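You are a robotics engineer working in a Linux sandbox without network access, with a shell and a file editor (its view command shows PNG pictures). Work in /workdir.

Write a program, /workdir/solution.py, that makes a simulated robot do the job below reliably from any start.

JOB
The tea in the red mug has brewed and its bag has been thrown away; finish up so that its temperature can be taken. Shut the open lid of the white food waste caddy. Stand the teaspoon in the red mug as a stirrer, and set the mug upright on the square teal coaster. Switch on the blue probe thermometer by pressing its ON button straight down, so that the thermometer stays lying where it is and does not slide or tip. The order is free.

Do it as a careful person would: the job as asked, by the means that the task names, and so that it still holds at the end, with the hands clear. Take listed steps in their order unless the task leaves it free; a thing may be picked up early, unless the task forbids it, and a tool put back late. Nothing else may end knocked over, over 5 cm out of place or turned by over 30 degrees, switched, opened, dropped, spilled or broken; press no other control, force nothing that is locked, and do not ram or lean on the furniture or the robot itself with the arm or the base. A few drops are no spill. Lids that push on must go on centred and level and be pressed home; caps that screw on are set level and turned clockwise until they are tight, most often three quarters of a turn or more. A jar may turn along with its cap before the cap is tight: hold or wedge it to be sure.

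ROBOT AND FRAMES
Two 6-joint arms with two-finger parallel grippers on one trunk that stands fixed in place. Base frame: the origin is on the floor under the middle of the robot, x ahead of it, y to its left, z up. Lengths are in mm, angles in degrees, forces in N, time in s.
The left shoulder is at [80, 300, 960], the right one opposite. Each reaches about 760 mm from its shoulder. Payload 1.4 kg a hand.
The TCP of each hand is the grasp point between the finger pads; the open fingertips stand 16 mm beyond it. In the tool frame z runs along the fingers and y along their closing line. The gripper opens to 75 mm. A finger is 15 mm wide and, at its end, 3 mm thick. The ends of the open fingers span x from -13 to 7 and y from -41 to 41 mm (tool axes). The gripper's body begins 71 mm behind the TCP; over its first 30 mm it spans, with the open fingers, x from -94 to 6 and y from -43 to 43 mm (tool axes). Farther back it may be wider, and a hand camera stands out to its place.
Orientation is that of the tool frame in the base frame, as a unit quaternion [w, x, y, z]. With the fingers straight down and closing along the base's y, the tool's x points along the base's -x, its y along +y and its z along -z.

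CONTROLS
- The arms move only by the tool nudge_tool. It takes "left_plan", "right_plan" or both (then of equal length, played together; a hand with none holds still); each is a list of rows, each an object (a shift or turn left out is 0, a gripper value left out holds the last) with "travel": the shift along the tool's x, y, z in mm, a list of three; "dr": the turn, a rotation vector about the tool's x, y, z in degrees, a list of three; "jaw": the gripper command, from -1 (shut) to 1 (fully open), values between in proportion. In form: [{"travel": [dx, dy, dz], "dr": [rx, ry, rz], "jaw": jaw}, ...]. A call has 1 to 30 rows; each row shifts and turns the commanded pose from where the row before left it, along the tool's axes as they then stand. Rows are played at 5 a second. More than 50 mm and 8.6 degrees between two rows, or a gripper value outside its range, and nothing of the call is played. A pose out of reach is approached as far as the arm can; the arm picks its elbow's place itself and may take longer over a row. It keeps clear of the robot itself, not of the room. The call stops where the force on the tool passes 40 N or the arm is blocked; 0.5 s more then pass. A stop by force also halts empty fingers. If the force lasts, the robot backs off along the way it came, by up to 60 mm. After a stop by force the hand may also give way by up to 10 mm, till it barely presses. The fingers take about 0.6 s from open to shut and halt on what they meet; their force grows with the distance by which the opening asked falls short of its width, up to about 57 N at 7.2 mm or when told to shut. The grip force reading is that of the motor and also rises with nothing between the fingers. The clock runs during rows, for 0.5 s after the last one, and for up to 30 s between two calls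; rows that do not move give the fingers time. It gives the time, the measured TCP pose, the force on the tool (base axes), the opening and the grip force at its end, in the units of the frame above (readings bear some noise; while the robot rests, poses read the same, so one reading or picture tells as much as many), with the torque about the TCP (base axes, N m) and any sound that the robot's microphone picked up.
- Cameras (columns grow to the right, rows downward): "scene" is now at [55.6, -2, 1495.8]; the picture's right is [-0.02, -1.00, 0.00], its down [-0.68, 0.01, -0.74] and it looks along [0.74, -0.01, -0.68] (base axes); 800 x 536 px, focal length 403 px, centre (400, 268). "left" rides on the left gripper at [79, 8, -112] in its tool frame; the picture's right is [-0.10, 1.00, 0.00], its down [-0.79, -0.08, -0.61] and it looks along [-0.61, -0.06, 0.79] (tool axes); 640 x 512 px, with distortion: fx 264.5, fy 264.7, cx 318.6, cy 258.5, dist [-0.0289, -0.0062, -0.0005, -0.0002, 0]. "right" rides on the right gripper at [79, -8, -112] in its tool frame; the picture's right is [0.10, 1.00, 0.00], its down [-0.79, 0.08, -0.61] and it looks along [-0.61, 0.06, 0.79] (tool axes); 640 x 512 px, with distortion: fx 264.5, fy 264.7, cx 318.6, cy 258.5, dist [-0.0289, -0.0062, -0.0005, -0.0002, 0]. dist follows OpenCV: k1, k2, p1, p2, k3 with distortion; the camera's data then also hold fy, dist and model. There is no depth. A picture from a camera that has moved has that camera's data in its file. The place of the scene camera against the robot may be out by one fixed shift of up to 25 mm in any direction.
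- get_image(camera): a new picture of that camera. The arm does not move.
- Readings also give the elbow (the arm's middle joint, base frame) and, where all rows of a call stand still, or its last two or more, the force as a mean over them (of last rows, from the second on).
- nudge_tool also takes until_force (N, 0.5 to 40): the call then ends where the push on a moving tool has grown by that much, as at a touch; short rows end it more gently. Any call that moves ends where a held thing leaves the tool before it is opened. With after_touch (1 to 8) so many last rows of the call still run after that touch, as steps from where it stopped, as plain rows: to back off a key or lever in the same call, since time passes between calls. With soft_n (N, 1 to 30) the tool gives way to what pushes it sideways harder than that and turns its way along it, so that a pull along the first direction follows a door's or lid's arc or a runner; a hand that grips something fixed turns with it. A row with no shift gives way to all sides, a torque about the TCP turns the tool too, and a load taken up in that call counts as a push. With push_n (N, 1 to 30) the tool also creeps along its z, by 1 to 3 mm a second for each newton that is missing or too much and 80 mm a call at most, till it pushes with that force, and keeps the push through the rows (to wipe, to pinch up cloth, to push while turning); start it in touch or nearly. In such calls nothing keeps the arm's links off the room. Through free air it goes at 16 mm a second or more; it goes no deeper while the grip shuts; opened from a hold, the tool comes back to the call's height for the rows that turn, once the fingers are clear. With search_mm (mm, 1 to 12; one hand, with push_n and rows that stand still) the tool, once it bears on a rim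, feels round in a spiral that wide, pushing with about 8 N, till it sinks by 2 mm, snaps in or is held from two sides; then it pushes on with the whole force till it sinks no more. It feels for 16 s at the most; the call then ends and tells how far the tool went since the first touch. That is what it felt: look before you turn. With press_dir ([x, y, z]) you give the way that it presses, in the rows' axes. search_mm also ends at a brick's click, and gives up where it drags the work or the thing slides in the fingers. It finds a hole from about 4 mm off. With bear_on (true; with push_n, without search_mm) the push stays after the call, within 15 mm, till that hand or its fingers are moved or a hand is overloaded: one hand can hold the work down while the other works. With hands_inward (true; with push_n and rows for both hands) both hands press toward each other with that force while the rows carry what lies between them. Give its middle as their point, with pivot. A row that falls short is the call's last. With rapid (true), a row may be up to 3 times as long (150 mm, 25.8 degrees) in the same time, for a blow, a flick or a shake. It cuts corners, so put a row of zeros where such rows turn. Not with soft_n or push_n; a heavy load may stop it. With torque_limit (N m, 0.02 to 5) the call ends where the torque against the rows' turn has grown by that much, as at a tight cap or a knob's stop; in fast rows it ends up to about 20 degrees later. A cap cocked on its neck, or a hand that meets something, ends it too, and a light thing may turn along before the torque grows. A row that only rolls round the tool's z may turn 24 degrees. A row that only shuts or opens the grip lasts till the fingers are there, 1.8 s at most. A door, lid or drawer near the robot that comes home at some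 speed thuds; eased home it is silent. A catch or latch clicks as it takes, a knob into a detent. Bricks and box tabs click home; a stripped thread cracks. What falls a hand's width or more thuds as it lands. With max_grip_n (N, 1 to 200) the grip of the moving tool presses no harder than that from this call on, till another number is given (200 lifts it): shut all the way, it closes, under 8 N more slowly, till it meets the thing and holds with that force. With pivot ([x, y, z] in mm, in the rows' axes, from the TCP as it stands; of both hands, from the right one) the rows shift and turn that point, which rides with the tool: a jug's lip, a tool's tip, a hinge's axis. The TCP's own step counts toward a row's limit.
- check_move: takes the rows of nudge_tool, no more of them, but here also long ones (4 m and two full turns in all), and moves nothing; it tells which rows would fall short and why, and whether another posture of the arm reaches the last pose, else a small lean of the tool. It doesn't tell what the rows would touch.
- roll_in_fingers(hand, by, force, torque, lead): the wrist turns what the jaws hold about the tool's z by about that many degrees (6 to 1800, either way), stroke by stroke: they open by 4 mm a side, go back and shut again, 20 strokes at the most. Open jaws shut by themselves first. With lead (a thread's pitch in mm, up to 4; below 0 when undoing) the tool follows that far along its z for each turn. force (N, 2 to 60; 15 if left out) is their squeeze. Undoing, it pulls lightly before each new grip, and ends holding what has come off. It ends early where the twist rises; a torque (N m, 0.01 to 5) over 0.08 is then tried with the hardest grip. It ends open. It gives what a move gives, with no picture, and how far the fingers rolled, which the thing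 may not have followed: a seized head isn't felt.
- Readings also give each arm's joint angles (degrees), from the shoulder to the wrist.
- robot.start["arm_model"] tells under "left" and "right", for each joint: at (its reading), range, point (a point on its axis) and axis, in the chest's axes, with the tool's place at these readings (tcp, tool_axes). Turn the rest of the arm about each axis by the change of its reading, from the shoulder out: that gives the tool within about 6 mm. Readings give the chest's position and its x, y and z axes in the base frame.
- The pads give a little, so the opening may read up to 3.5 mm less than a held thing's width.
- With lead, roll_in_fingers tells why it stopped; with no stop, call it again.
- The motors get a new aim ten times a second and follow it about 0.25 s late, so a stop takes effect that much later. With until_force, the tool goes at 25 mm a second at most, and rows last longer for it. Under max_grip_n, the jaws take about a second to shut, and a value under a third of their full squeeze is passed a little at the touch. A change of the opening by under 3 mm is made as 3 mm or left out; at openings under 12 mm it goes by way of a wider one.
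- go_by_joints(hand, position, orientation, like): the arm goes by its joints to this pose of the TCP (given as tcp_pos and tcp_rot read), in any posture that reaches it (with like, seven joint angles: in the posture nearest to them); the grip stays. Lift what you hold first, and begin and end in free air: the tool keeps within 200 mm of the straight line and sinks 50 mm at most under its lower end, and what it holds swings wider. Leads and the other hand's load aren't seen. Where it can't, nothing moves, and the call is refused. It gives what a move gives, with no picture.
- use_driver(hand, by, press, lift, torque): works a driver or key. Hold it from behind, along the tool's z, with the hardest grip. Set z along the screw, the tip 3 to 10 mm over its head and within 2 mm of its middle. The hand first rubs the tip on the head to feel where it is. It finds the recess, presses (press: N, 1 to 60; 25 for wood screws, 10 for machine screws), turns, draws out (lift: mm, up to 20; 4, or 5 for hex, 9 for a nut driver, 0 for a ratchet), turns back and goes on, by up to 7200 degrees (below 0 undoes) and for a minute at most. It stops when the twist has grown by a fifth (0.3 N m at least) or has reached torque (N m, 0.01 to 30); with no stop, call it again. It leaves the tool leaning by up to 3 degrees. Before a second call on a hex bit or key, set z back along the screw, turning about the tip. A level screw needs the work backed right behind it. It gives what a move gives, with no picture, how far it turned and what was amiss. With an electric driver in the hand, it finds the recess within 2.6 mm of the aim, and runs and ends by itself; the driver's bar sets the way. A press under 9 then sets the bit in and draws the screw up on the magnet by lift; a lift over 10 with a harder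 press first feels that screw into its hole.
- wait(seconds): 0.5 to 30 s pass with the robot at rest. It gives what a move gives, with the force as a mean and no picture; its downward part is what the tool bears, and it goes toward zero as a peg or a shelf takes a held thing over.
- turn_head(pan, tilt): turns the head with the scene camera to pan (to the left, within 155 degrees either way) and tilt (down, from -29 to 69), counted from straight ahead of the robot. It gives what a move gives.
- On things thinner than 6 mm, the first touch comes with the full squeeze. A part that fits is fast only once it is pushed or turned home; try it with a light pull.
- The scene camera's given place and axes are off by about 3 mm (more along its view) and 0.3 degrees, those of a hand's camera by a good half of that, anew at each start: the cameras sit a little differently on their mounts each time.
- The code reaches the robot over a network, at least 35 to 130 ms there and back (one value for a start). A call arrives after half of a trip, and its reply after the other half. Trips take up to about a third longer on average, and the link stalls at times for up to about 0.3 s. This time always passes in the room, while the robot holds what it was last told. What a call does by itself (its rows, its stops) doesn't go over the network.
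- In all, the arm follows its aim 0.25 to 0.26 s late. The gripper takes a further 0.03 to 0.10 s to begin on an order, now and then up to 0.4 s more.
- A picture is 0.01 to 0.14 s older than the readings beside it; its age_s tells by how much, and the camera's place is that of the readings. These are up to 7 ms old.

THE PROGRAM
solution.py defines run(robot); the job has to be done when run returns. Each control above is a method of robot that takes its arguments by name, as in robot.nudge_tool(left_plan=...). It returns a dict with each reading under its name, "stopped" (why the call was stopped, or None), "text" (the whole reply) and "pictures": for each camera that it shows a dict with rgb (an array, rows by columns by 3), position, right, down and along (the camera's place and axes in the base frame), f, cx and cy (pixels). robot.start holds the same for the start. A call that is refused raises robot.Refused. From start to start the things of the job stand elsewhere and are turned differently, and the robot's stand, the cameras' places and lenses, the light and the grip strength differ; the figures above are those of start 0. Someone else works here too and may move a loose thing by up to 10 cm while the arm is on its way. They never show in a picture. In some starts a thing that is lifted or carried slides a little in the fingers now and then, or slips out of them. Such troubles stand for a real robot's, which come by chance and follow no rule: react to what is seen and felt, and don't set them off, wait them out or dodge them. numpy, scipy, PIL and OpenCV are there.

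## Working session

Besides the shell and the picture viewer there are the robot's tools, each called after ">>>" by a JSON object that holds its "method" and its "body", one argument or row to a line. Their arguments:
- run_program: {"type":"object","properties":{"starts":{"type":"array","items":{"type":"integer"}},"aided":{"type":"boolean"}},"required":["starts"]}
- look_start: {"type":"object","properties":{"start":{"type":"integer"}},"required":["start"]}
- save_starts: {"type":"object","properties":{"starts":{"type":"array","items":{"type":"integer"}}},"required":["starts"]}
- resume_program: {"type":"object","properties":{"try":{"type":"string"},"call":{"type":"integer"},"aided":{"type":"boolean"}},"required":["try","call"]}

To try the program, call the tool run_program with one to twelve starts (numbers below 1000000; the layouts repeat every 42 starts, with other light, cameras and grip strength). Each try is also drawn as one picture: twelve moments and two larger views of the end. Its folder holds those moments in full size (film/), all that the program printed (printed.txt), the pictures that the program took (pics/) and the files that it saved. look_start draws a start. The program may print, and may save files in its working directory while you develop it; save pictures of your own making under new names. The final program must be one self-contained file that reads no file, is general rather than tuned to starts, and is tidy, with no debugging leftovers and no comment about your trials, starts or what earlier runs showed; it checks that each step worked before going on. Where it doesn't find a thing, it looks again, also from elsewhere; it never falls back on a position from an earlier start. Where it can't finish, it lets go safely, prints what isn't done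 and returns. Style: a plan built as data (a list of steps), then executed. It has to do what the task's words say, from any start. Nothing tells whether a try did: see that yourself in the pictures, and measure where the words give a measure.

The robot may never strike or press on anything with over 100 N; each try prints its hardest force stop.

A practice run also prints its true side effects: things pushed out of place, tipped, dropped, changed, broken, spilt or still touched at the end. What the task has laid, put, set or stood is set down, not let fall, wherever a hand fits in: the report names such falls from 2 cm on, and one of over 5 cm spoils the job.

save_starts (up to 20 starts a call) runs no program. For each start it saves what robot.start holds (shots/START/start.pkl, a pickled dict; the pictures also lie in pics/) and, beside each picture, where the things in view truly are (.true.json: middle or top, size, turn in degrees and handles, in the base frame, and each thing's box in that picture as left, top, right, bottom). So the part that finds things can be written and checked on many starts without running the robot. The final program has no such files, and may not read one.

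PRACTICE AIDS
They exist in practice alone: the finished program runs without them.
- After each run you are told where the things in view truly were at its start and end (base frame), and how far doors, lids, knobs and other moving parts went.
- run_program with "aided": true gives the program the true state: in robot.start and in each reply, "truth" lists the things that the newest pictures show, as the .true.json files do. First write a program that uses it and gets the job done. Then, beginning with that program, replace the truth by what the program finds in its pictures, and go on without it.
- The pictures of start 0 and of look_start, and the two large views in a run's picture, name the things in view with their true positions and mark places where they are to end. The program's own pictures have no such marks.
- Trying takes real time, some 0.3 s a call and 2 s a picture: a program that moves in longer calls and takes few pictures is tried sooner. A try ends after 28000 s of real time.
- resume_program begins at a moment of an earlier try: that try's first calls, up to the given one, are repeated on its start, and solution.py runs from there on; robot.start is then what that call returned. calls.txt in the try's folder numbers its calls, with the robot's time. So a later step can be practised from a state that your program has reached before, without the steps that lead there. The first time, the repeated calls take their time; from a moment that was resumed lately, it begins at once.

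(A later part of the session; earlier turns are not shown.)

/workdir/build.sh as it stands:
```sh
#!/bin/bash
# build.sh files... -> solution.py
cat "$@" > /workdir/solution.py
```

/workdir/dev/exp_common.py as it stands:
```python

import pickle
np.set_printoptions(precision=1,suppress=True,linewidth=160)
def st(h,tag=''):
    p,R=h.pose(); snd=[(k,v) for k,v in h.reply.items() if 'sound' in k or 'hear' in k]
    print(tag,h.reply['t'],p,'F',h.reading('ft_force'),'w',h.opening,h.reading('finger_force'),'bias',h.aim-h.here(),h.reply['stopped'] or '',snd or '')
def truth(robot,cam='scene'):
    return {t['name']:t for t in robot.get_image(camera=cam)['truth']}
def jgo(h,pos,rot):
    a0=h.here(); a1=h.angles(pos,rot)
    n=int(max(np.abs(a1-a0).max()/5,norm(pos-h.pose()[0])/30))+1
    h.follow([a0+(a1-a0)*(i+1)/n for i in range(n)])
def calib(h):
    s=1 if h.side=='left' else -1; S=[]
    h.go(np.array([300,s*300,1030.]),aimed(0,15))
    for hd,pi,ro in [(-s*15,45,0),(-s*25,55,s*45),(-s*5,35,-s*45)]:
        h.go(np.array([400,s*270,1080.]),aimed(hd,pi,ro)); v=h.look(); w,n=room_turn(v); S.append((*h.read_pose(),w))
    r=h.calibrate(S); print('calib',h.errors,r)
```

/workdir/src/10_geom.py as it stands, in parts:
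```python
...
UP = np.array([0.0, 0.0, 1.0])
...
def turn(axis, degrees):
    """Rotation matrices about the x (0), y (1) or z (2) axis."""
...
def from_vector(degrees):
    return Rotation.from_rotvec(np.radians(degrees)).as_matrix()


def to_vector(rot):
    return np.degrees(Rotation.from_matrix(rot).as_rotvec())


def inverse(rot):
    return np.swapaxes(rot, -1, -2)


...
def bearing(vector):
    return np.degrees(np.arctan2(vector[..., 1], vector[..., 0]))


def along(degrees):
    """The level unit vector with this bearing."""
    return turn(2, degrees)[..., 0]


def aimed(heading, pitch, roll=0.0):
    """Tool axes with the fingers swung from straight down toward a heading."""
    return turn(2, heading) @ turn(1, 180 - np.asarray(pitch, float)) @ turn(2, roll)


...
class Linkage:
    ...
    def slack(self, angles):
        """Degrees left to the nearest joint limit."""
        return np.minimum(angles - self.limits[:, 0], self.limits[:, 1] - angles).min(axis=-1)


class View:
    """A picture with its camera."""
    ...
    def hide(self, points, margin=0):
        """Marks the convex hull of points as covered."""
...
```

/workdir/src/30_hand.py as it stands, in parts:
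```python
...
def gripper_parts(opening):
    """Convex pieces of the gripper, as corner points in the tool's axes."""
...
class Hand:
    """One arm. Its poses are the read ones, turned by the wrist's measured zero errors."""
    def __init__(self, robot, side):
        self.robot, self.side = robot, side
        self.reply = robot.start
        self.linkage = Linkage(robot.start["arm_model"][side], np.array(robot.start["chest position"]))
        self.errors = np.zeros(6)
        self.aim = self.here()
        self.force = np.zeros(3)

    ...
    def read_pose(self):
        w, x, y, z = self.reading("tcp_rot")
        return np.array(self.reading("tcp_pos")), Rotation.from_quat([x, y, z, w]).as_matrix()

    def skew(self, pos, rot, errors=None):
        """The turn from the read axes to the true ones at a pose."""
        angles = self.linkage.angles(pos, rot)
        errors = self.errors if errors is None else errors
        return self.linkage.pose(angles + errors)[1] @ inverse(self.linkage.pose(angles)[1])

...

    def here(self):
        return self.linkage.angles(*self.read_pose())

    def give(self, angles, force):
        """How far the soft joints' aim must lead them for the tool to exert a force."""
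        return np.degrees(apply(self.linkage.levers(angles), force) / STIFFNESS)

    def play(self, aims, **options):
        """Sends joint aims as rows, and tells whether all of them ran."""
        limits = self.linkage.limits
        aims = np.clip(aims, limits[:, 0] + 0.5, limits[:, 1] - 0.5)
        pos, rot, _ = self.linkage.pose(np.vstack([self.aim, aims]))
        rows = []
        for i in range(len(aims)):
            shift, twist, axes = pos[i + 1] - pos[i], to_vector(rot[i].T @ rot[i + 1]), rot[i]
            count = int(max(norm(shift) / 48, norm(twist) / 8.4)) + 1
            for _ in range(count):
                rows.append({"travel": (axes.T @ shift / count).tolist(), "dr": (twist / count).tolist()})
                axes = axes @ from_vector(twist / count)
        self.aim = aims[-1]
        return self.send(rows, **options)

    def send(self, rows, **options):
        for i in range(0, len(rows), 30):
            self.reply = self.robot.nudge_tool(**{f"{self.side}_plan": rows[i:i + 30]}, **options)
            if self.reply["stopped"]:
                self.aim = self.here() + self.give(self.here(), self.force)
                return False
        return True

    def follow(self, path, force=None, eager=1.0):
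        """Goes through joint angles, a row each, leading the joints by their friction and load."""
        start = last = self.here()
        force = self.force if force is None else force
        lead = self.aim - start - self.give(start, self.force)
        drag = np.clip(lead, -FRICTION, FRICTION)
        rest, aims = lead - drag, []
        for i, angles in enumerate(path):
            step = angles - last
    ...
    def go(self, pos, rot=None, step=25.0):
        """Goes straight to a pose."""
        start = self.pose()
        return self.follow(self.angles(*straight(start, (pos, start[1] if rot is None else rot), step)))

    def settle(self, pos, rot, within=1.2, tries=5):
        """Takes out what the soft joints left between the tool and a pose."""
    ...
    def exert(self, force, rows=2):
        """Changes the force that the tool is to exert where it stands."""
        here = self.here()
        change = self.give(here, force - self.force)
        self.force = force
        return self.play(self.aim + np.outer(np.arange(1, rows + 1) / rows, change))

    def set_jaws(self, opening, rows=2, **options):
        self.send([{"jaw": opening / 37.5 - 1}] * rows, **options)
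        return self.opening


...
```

View /tmp/a.png

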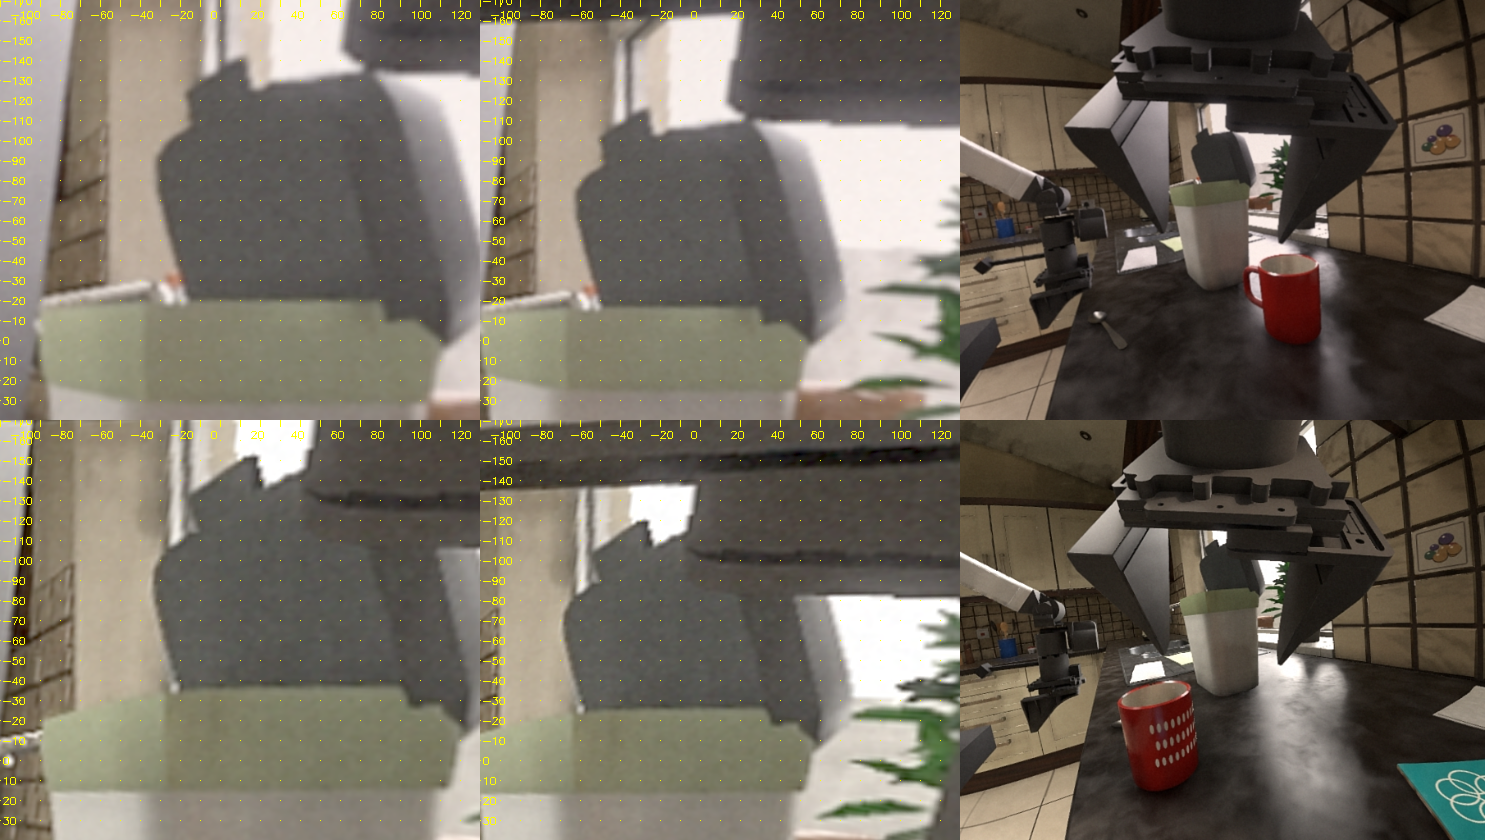

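```bash
cd /workdir; python3 - <<'E'
s=open('src/30_hand.py').read()
i=s.index('    def skew(self'); j=s.index('    def here(self')
s=s[:i]+'''    def here(self):
        return self.linkage.angles(*self.read_pose())

    def pose(self, angles=None):
        """The tool's true place and axes, now or at the given joint angles."""
        pos, rot, _ = self.linkage.pose((self.here() if angles is None else angles) + self.errors)
        return pos - self.offset, rot

    def angles(self, pos, rot):
        return self.linkage.angles(pos + self.offset, rot) - self.errors

    def calibrate(self, sightings):
        """Fits the zero errors to pairs of joint angles and the tool's axes seen there."""
        angles, seen = (np.array(part) for part in zip(*sightings))
        joints, spread = [0, 3, 4, 5], np.array([0.7, 2.0, 2.0, 5.0])

        def misses(x):
            rot = self.linkage.pose(angles + np.bincount(joints, x, 6))[1]
            return np.r_[to_vector(rot @ inverse(seen)).ravel(), 0.2 * x / spread]

        fit = least_squares(misses, np.zeros(4), loss="soft_l1", f_scale=0.3)
        self.errors = np.bincount(joints, fit.x, 6)
        # The read place is about right in the middle of the workspace.
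        middle = self.linkage.angles(np.array([480, 200 * self.sign, 950]), aimed(-15 * self.sign, 20))
        self.offset = self.linkage.pose(middle + self.errors)[0] - self.linkage.pose(middle)[0]
        return np.median(np.abs(fit.fun[:-4]))

    def look(self):
        """A picture from this hand's camera, with its pose corrected and the gripper masked."""
        view = View(self.robot.get_image(camera=self.side)["pictures"][self.side])
        (read_pos, read_rot), (pos, rot) = self.read_pose(), self.pose()
        view.position = pos + rot @ read_rot.T @ (view.position - read_pos)
        view.axes = rot @ read_rot.T @ view.axes
        for part in gripper_parts(self.opening):
            view.hide(pos + part @ rot.T, margin=4)
        return view

'''+s[j:].replace('''    def here(self):
        return self.linkage.angles(*self.read_pose())

''','',1)
s=s.replace("        self.errors = np.zeros(6)\n","        self.sign = 1 if side == \"left\" else -1\n        self.errors, self.offset = np.zeros(6), np.zeros(3)\n")
open('src/30_hand.py','w').write(s)
s=open('dev/exp_common.py').read()
s=s.replace("S.append((*h.read_pose(),w))","S.append((h.here(),from_vector(w)@h.pose()[1]))")
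open('dev/exp_common.py','w').write(s)
E
cat > dev/e6.py <<'E'
def lid(robot,cam='left'):
    T=truth(robot,cam); l=T.get('caddy lid'); c=T.get('food waste caddy'); return (l and (l['now'],l['pivot']), c and (c['centre'],c['yaw'],c['tilt']))
def run(robot):
    T={t['name']:t for t in robot.start['truth']}
    piv=np.array(T['caddy lid']['pivot']); h=Hand(robot,'left'); calib(h); h.set_jaws(0)
    corner=np.array([-17,0,122.]); hd=bearing(piv-h.linkage.base); touch=np.array([9,0,6.])
    def P(b,pitch,lift=0):
        R=aimed(hd,pitch); return piv+turn(1,-b)@corner+UP*lift-R@touch,R
    for p0 in range(70,110,2):
        if h.linkage.slack(h.angles(*P(0,p0,14)))>3: break
    print('pitch',p0)
    p,R=P(0,p0,14); jgo(h,p-along(hd)*170,R); h.look(); h.go(p-along(hd)*60,R); h.settle(p-along(hd)*60,R); h.look(); h.go(p,R,step=10); print(h.settle(p,R)); h.look()
    h.go(*P(0,p0,0),step=4); st(h,'touch'); h.exert(-UP*3); st(h,'press'); print(P(0,p0)[0],lid(robot))
    for b in range(8,80,8):
        q=P(b,p0-b*.3); h.go(*q,step=6); st(h,b); print(q[0],lid(robot))
    h.exert(UP*0); p,R=h.pose(); h.go(p-along(hd)*30+UP*10,R); h.go(p-along(hd)*30+UP*80,R); print(lid(robot,'scene'))
    for p0 in range(30,110,2):
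        R=aimed(hd,p0); g=piv+[-62,0,52]-R@[7,0,14]
        if h.linkage.slack(h.angles(g+UP*25,R))>3: break
    print('pitch',p0,g)
    h.go(g+UP*25,R); h.settle(g+UP*25,R); h.go(g-UP*3,R,step=5); st(h,'top')
    for f in (2,4,6,9,12): h.exert(-UP*f); st(h,f); print(lid(robot))
    h.exert(UP*0,rows=4); h.go(g+UP*30,R); jgo(h,np.array([380,300,1100.]),aimed(0,40)); print(lid(robot,'scene'))
E
./build.sh src/10_geom.py src/30_hand.py dev/exp_common.py dev/e6.py
```

```text
(no output)
```

>>> {"method": "run_program", "body": {
  "starts": [0],
  "aided": true
}}

```text
start 0: the program ran to its end; ended at 58 s after 64 calls; force stops 0; side effects: none; picture: runs/010_start0/film.png
truly, at the start (base frame, mm): caddy lid middle [708.0, 200.0, 1155.0], turned to 75.0 degrees (shut 0.0, open 75.0); teaspoon middle [402.0, 82.0, 905.0], turned 111.0 degrees; mug middle [643.0, -1.0, 946.0], turned -178.0 degrees; coaster middle [537.0, -219.0, 903.0], turned 155.0 degrees; probe thermometer middle [427.0, -207.0, 908.0], turned 81.0 degrees; cleaning cloth middle [521.0, 515.0, 906.0], its own corners [[493.0, 642.0, 904.0], [458.0, 406.0, 904.0], [461.0, 405.0, 906.0], [495.0, 639.0, 906.0]], 56% lying open; food waste caddy middle [660.0, 200.0, 1008.0], turned -90.0 degrees; dishwasher door middle [430.0, 450.0, 520.0], turned to -0.0 degrees (shut 0.0, open 88.0); end cupboard door middle [409.0, -137.0, 511.0], turned to 0.0 degrees (shut 0.0, open 105.0)
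truly, at the end (base frame, mm): caddy lid middle [659.0, 200.0, 1145.0], turned to -0.0 degrees (shut 0.0, open 75.0); teaspoon middle [402.0, 82.0, 905.0], turned 111.0 degrees; mug middle [643.0, -1.0, 946.0], turned -178.0 degrees; coaster middle [537.0, -219.0, 903.0], turned 155.0 degrees; probe thermometer middle [427.0, -207.0, 908.0], turned 81.0 degrees; food waste caddy middle [660.0, 200.0, 1008.0], turned -90.0 degrees; cleaning cloth middle [521.0, 515.0, 906.0], its own corners [[493.0, 642.0, 904.0], [458.0, 406.0, 904.0], [461.0, 405.0, 906.0], [495.0, 639.0, 906.0]], 56% lying open; end cupboard door middle [409.0, -137.0, 511.0], turned to 0.0 degrees (shut 0.0, open 105.0)
truly, parts that move: caddy lid turns from 0 (shut) to 75 (open) degrees: 75 at the start, -0 to 75 on the way, -0 at the end; dishwasher door turns from 0 (shut) to 88 (open) degrees: -0 at the start, -0 to -0 on the way, -0 at the end; end cupboard door turns from 0 (shut) to 105 (open) degrees: 0 at the start, 0 to 0 on the way, 0 at the end; probe thermometer button slides from 0 (shut) to 3 (open) mm: -0 at the start, -0 to -0 on the way, -0 at the end
 -0.6  1.2  1.8 -0.4  0.3]  
[ 620.8  200.6 1232.5] ((46.7, [690.0, 200.0, 1118.0]), ([660.0, 200.0, 1008.0], -90.0, 0))
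32 32.1 [ 608.   198.3 1210.6] F [8.3, -0.9, 6.4] w 0.0 44.1 bias [ 0.1 -1.2  0.9  1.  -0.1  0. ]  
[ 607.3  200.6 1222.6] ((40.0, [690.0, 200.0, 1118.0]), ([660.0, 200.0, 1008.0], -90.0, 0))
40 33.3 [ 593.4  201.1 1205.1] F [6.6, -1.3, 3.4] w 0.0 44.0 bias [ 0.2 -1.2  0.9  0.8  0.2 -0.1]  
[ 595.3  200.5 1210.8] ((34.8, [690.0, 200.0, 1118.0]), ([660.0, 200.0, 1008.0], -90.0, 0))
48 34.3 [ 583.1  200.8 1193.9] F [8.7, -1.6, 6.4] w 0.0 44.1 bias [-0.1 -0.9  0.7  0.6  0.1 -0.1]  
[ 585.1  200.4 1197.4] ((27.3, [690.0, 200.0, 1118.0]), ([660.0, 200.0, 1008.0], -90.0, 0))
56 35.5 [ 574.5  199.9 1176.8] F [2.4, -0.6, 2.4] w 0.0 44.1 bias [-0.1 -0.5  0.1  1.2  0.2 -0.2]  
[ 577.   200.4 1182.7] ((18.2, [690.0, 200.0, 1118.0]), ([660.0, 200.0, 1008.0], -90.0, 0))
64 36.6 [ 568.5  199.  1160.7] F [5.5, 0.1, 3.2] w 0.0 44.3 bias [ 0.1 -0.5  0.3  1.   0.3 -0. ]  
[ 570.9  200.3 1166.8] ((9.2, [690.0, 200.0, 1118.0]), ([660.0, 200.0, 1008.0], -90.0, 0))
72 37.6 [ 565.6  199.8 1144. ] F [3.3, -0.9, 0.3] w 0.0 43.4 bias [ 0.3 -0.5  0.4  0.7  0.3  0.1]  
[ 567.2  200.2 1150.2] ((0.6, [690.0, 200.0, 1118.0]), ([660.0, 200.0, 1008.0], -90.0, 0))
((0.6, [690.0, 200.0, 1118.0]), ([660.0, 200.0, 1008.0], -90.0, 0))
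pitch 66 [ 618.2  201.6 1182.1]
top 45.6 [ 622.2  200.6 1193. ] F [9.1, -1.6, 7.3] w 0.0 43.5 bias [ 0.2 -0.3  1.1  1.6  0.3 -0.2]  
2 46.5 [ 622.1  201.2 1191.4] F [0.5, 0.7, 2.6] w 0.0 43.9 bias [ 0.2  0.8  0.8  4.6  0.4 -0.1]  
((-0.0, [690.0, 200.0, 1118.0]), ([660.0, 200.0, 1008.0], -90.0, 0))
4 47.5 [ 621.2  200.7 1190.5] F [1.8, -0.8, 5.9] w 0.0 43.5 bias [ 0.3  1.6  1.5  6.6  0.5 -0.1]  
((-0.0, [690.0, 200.0, 1118.0]), ([660.0, 200.0, 1008.0], -90.0, 0))
6 48.5 [ 620.2  201.1 1189.5] F [0.0, 1.0, 7.4] w 0.0 43.8 bias [ 0.3  2.4  2.   8.7  0.4 -0. ]  
((-0.0, [690.0, 200.0, 1118.0]), ([660.0, 200.0, 1008.0], -90.0, 0))
9 49.6 [ 619.6  201.7 1187.4] F [1.6, -0.4, 10.4] w 0.0 43.8 bias [ 0.2  3.5  3.  11.9  0.3  0. ]  
((-0.0, [690.0, 200.0, 1118.0]), ([660.0, 200.0, 1008.0], -90.0, 0))
12 51.1 [ 621.7  201.1 1197.3] F [1.4, 0.4, 1.7] w 0.0 43.7 bias [ 0.   4.7  3.7 14.7 -0.1  0.2] stopped in row 2 (left hand): the arm was blocked (hand on something outside); the commanded pose is now the measured one 
((-0.0, [690.0, 200.0, 1118.0]), ([660.0, 200.0, 1008.0], -90.0, 0))
((-0.0, [690.0, 200.0, 1118.0]), ([660.0, 200.0, 1008.0], -90.0, 0))
```

```bash
cd /workdir; head -22 runs/010_start0/printed.txt
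```

```text
calib [-0.3  0.   0.   1.9 -1.7  2.4] 0.10574354539275137
pitch 86
0.7288868448769772
touch 25.8 [ 670.1  200.3 1245.7] F [7.6, -1.0, 5.8] w 0.0 43.9 bias [ 0.2 -1.   0.5 -0.2  0.3 -0.2]  
press 26.9 [ 669.3  201.1 1243.3] F [-6.2, 1.2, -2.9] w 0.0 44.0 bias [ 0.1  0.7  0.6  4.1  0.3 -0. ]  
[ 667.7  200.8 1249.4] ((74.2, [690.0, 200.0, 1118.0]), ([660.0, 200.0, 1008.0], -90.0, 0))
8 28.3 [ 653.8  198.6 1238.9] F [-0.6, -0.1, 2.1] w 0.0 43.7 bias [-0.   0.1  1.   4.4 -0.3  0.2]  
[ 651.3  200.8 1246.1] ((66.6, [690.0, 200.0, 1118.0]), ([660.0, 200.0, 1008.0], -90.0, 0))
16 29.7 [ 635.   198.6 1230.1] F [5.1, -0.1, 4.8] w 0.0 43.6 bias [ 0.  -0.2  1.   3.2 -0.2 -0. ]  
[ 635.5  200.7 1240.4] ((56.2, [690.0, 200.0, 1118.0]), ([660.0, 200.0, 1008.0], -90.0, 0))
24 30.9 [ 619.3  198.5 1219.5] F [4.6, 0.2, 4.9] w 0.0 44.3 bias [ 0.  -0.6  1.2  1.8 -0.4  0.3]  
[ 620.8  200.6 1232.5] ((46.7, [690.0, 200.0, 1118.0]), ([660.0, 200.0, 1008.0], -90.0, 0))
32 32.1 [ 608.   198.3 1210.6] F [8.3, -0.9, 6.4] w 0.0 44.1 bias [ 0.1 -1.2  0.9  1.  -0.1  0. ]  
[ 607.3  200.6 1222.6] ((40.0, [690.0, 200.0, 1118.0]), ([660.0, 200.0, 1008.0], -90.0, 0))
40 33.3 [ 593.4  201.1 1205.1] F [6.6, -1.3, 3.4] w 0.0 44.0 bias [ 0.2 -1.2  0.9  0.8  0.2 -0.1]  
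[ 595.3  200.5 1210.8] ((34.8, [690.0, 200.0, 1118.0]), ([660.0, 200.0, 1008.0], -90.0, 0))
48 34.3 [ 583.1  200.8 1193.9] F [8.7, -1.6, 6.4] w 0.0 44.1 bias [-0.1 -0.9  0.7  0.6  0.1 -0.1]  
[ 585.1  200.4 1197.4] ((27.3, [690.0, 200.0, 1118.0]), ([660.0, 200.0, 1008.0], -90.0, 0))
56 35.5 [ 574.5  199.9 1176.8] F [2.4, -0.6, 2.4] w 0.0 44.1 bias [-0.1 -0.5  0.1  1.2  0.2 -0.2]  
[ 577.   200.4 1182.7] ((18.2, [690.0, 200.0, 1118.0]), ([660.0, 200.0, 1008.0], -90.0, 0))
64 36.6 [ 568.5  199.  1160.7] F [5.5, 0.1, 3.2] w 0.0 44.3 bias [ 0.1 -0.5  0.3  1.   0.3 -0. ]  
[ 570.9  200.3 1166.8] ((9.2, [690.0, 200.0, 1118.0]), ([660.0, 200.0, 1008.0], -90.0, 0))
```

```bash
cd /workdir && ls -la . src dev runs && cat build.sh && cat src/10_geom.py
```

```text
.:
total 60
drwxr-xr-x  8 agent agent  4096 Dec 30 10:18 .
drwxr-xr-x 22 root  root   4096 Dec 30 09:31 ..
-rwxr-xr-x  1 agent agent    79 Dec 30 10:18 build.sh
drwxr-xr-x  2 agent agent  4096 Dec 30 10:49 dev
drwxr-xr-x  2 agent agent  4096 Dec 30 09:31 pics
drwxr-xr-x 15 agent agent  4096 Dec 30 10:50 runs
drwxr-xr-x 34 agent agent  4096 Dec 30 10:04 shots
-rw-r--r--  1 agent agent 18299 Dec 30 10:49 solution.py
drwxr-xr-x  2 agent agent  4096 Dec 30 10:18 src
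drwxr-xr-x  3 agent agent  4096 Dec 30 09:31 start0
-rw-r--r--  1 agent agent   648 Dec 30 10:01 tabl.py

dev:
total 88
drwxr-xr-x 2 agent agent 4096 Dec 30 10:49 .
drwxr-xr-x 8 agent agent 4096 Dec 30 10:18 ..
-rw-r--r-- 1 agent agent 3194 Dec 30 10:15 base0.py
-rw-r--r-- 1 agent agent 1812 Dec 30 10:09 cal0.py
-rw-r--r-- 1 agent agent 1577 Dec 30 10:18 e1.py
-rw-r--r-- 1 agent agent 1220 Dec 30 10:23 e2.py
-rw-r--r-- 1 agent agent 1617 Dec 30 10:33 e3.py
-rw-r--r-- 1 agent agent 1917 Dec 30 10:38 e4.py
-rw-r--r-- 1 agent agent 2062 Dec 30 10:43 e5.py
-rw-r--r-- 1 agent agent 1557 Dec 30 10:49 e6.py
-rw-r--r-- 1 agent agent 3012 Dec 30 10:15 err1.py
-rw-r--r-- 1 agent agent  714 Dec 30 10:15 err2.py
-rw-r--r-- 1 agent agent  969 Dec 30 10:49 exp_common.py
-rw-r--r-- 1 agent agent 1308 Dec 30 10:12 kin0.py
-rw-r--r-- 1 agent agent 1886 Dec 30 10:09 lib0.py
-rw-r--r-- 1 agent agent  603 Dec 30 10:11 mont.py
-rw-r--r-- 1 agent agent 1378 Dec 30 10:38 t_fing.py
-rw-r--r-- 1 agent agent 1278 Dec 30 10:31 t_fr.py
-rw-r--r-- 1 agent agent  535 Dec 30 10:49 t_lid.py
-rw-r--r-- 1 agent agent  966 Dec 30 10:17 t_man.py
-rw-r--r-- 1 agent agent 1073 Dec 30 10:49 t_pos.py
-rw-r--r-- 1 agent agent  746 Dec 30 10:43 t_shape.py

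runs:
total 60
drwxr-xr-x 15 agent agent 4096 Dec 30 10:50 .
drwxr-xr-x  8 agent agent 4096 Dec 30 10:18 ..
drwxr-xr-x  4 agent agent 4096 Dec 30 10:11 003_start0
drwxr-xr-x  4 agent agent 4096 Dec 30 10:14 004_start0
drwxr-xr-x  4 agent agent 4096 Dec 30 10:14 004_start3
drwxr-xr-x  4 agent agent 4096 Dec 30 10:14 004_start4
drwxr-xr-x  4 agent agent 4096 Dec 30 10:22 005_start6
drwxr-xr-x  4 agent agent 4096 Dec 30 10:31 006_start2
drwxr-xr-x  4 agent agent 4096 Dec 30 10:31 006_start6
drwxr-xr-x  4 agent agent 4096 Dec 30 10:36 007_start1
drwxr-xr-x  4 agent agent 4096 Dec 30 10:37 007_start6
drwxr-xr-x  4 agent agent 4096 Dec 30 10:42 008_start5
drwxr-xr-x  4 agent agent 4096 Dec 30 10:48 009_start14
drwxr-xr-x  4 agent agent 4096 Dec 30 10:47 009_start2
drwxr-xr-x  4 agent agent 4096 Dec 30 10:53 010_start0

src:
total 28
drwxr-xr-x 2 agent agent 4096 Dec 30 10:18 .
drwxr-xr-x 8 agent agent 4096 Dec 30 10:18 ..
-rw-r--r-- 1 agent agent 8595 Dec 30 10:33 10_geom.py
-rw-r--r-- 1 agent agent 7178 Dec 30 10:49 30_hand.py
#!/bin/bash
# build.sh files... -> solution.py
cat "$@" > /workdir/solution.py
import cv2
import numpy as np
from scipy.ndimage import map_coordinates
from scipy.optimize import least_squares
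from scipy.spatial.transform import Rotation

UP = np.array([0.0, 0.0, 1.0])


class Trouble(Exception):
    """A step did not go as planned."""


# ---------------------------------------------------------------- geometry

def turn(axis, degrees):
    """Rotation matrices about the x (0), y (1) or z (2) axis."""
    a = np.radians(np.asarray(degrees, float))
    i, j = (axis + 1) % 3, (axis + 2) % 3
    m = np.zeros(a.shape + (3, 3))
    m[..., axis, axis] = 1
    m[..., i, i] = m[..., j, j] = np.cos(a)
    m[..., j, i] = np.sin(a)
    m[..., i, j] = -np.sin(a)
    return m


def from_vector(degrees):
    return Rotation.from_rotvec(np.radians(degrees)).as_matrix()


def to_vector(rot):
    return np.degrees(Rotation.from_matrix(rot).as_rotvec())


def inverse(rot):
    return np.swapaxes(rot, -1, -2)


def apply(rot, vector):
    return np.einsum("...ij,...j->...i", rot, np.asarray(vector, float))


def norm(vector):
    return np.linalg.norm(vector, axis=-1)


def unit(vector):
    return vector / np.maximum(norm(vector), 1e-9)[..., None]


def wrap(degrees):
    return (degrees + 180) % 360 - 180


def bearing(vector):
    return np.degrees(np.arctan2(vector[..., 1], vector[..., 0]))


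def along(degrees):
    """The level unit vector with this bearing."""
    return turn(2, degrees)[..., 0]


def aimed(heading, pitch, roll=0.0):
    """Tool axes with the fingers swung from straight down toward a heading."""
    return turn(2, heading) @ turn(1, 180 - np.asarray(pitch, float)) @ turn(2, roll)


def grid(*axes):
    """All combinations of the given values, one flat array for each."""
    return [a.ravel() for a in np.meshgrid(*axes, indexing="ij")]


class Linkage:
    """One arm's kinematics. Its angles are heading, shoulder, elbow, wrist pitch, yaw and roll."""

    def __init__(self, model, chest):
        joints = [i for i, (low, high) in enumerate(model["range"]) if high > low]
        point = np.array(model["point"])[joints] + chest
        axis = np.array(model["axis"])[joints]
        tcp, rot = np.array(model["tcp"]) + chest, np.array(model["tool_axes"]).T
        wrist = point[5] + axis[5] * (axis[5] @ (point[4] - point[5]))
        self.base = np.array([point[0, 0], point[0, 1], point[1, 2]])
        self.shoulder = norm(point[1] - self.base)
        self.links = norm(np.diff([point[1], point[2], point[3], wrist], axis=0))
        self.tool = rot.T @ (tcp - wrist)
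        sense = np.sign([axis[0, 2], 1, 1, 1, axis[4] @ rot[:, 0], axis[5] @ rot[:, 2]])
        play = np.array(model["range"])[joints] - np.array(model["at"])[joints, None]
        self.limits = np.sort(self.angles(tcp, rot)[:, None] + sense[:, None] * play)
        self.limits[2, 0] = 12.0

    def pose(self, angles):
        """The TCP, the tool's axes and the places of shoulder, elbow and the two wrist joints."""
        lean = np.cumsum(angles[..., 1:4], axis=-1)
        out = along(angles[..., 0])
        places = [self.base + self.shoulder * out]
        for i, length in enumerate(self.links):
            a = np.radians(lean[..., i, None])
            places.append(places[-1] + length * (np.sin(a) * out + np.cos(a) * UP))
        rot = (turn(2, angles[..., 0]) @ turn(1, lean[..., 2])
               @ turn(0, angles[..., 4]) @ turn(2, angles[..., 5]))
        return places[-1] + apply(rot, self.tool), rot, places

    def angles(self, pos, rot):
        """The angles for a pose; out of reach, the elbow's is negative."""
        wrist = pos - apply(rot, self.tool) - self.base
        heading = bearing(wrist)
        m = turn(2, -heading) @ rot
        lean = np.arctan2(m[..., 0, 2], m[..., 2, 2])
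        lean = np.where(lean < -0.5, lean + 2 * np.pi, lean)
        upper, fore, short = self.links
        out = norm(wrist[..., :2]) - self.shoulder - short * np.sin(lean)
        up = wrist[..., 2] - short * np.cos(lean)
        cosine = (out ** 2 + up ** 2 - upper ** 2 - fore ** 2) / (2 * upper * fore)
        elbow = np.arccos(np.clip(cosine, -1, 1))
        shoulder = np.arctan2(out, up) - np.arctan2(fore * np.sin(elbow), upper + fore * np.cos(elbow))
        rest = [shoulder, elbow - np.maximum(cosine - 1, 0), lean - shoulder - elbow,
                -np.arcsin(np.clip(m[..., 1, 2], -1, 1)), np.arctan2(m[..., 1, 0], m[..., 1, 1])]
        return np.stack([heading] + [np.degrees(a) for a in rest], axis=-1)

    def levers(self, angles):
        """Metres that the TCP moves for a radian of each joint, one row a joint."""
        return (self.pose(angles + 0.01 * np.eye(6))[0] - self.pose(angles)[0]) / np.radians(10.0)

    def slack(self, angles):
        """Degrees left to the nearest joint limit."""
        return np.minimum(angles - self.limits[:, 0], self.limits[:, 1] - angles).min(axis=-1)


class View:
    """A picture with its camera."""

    def __init__(self, picture):
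        self.rgb = np.ascontiguousarray(picture["rgb"])
        self.position = np.array(picture["position"], float)
        axes = np.stack([picture["right"], picture["down"], picture["along"]], axis=1)
        self.axes = Rotation.from_matrix(axes).as_matrix()
        self.focal = np.array([picture["f"], picture.get("fy", picture["f"])])
        self.centre = np.array([picture["cx"], picture["cy"]]) - 0.5
        self.radial = np.array(picture.get("dist", np.zeros(5)))[:2]
        self.clear = np.ones(self.rgb.shape[:2], np.uint8)

    def stretch(self, xy):
        r2 = np.minimum((xy ** 2).sum(-1, keepdims=True), 3.0)
        return 1 + self.radial[0] * r2 + self.radial[1] * r2 ** 2

    def project(self, points):
        local = (np.asarray(points) - self.position) @ self.axes
        xy = local[..., :2] / np.maximum(local[..., 2:], 1e-3)
        return self.centre + self.focal * xy * self.stretch(xy)

    def rays(self, pixels):
        xy = seen = (np.asarray(pixels, float) - self.centre) / self.focal
        for _ in range(6):
            xy = seen / self.stretch(xy)
        return np.concatenate([xy, np.ones_like(xy[..., :1])], axis=-1) @ self.axes.T

    def on_level(self, pixels, height):
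        """Where the pixels' rays meet a level plane."""
        rays = self.rays(pixels)
        drop = (height - self.position[2]) / np.minimum(rays[..., 2:], -1e-3)
        return self.position + rays * drop

    def shows(self, pixels):
        """Whether pixels lie in the picture and are not covered by the robot."""
        return sample(self.clear, pixels, order=0) > 0

    def hide(self, points, margin=0):
        """Marks the convex hull of points as covered."""
        ahead = points[(points - self.position) @ self.axes[:, 2] > 5]
        if len(ahead) > 2:
            hull = cv2.convexHull(np.clip(self.project(ahead), -4000, 4000).astype(np.int32))
            cv2.fillConvexPoly(self.clear, hull, 0)
            cv2.polylines(self.clear, [hull], True, 0, 2 * margin + 1)


def sample(image, pixels, order=1):
    return map_coordinates(image, [pixels[..., 1], pixels[..., 0]], order=order, mode="constant")


def edge_planes(view):
    """Normals of the planes through the camera and the picture's straight edges, with weights."""
    grey = cv2.cvtColor(view.rgb, cv2.COLOR_RGB2GRAY)
    grey = (255 * (grey / 255.0) ** 0.6).astype(np.uint8)
    found = cv2.createLineSegmentDetector().detect(grey)[0]
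    ends = np.zeros((0, 2, 2)) if found is None else found.reshape(-1, 2, 2)
    length = norm(ends[:, 0] - ends[:, 1])
    keep = (length > 18) & view.shows(ends).all(axis=1) & view.shows(ends.mean(axis=1))
    rays = view.rays(ends[keep])
    return unit(np.cross(rays[:, 0], rays[:, 1])), np.minimum(length[keep], 80) / 40


def off_square(normals):
    """Degrees by which each edge misses the nearest of the room's three directions."""
    return np.degrees(np.abs(normals).min(axis=-1))


def room_turn(view):
    """The small turn that makes the picture's edges plumb, level and square, and its support."""
    normals, weight = edge_planes(view)
    if len(normals) < 12:
        return np.zeros(3), 0.0
    span = np.arange(-9, 9.1, 1.5)
    trials = np.stack(grid(span, span, span), axis=1)
    misses = off_square(normals @ inverse(from_vector(trials)))
    best = trials[np.argmax(np.exp(-(misses / 1.2) ** 2) @ weight)]
    for scale in (0.8, 0.3):
        best = least_squares(lambda v: off_square(normals @ from_vector(v).T) * weight, best,
                             loss="arctan", f_scale=scale).x
    return best, weight[off_square(normals @ from_vector(best).T) < 0.6].sum()
```

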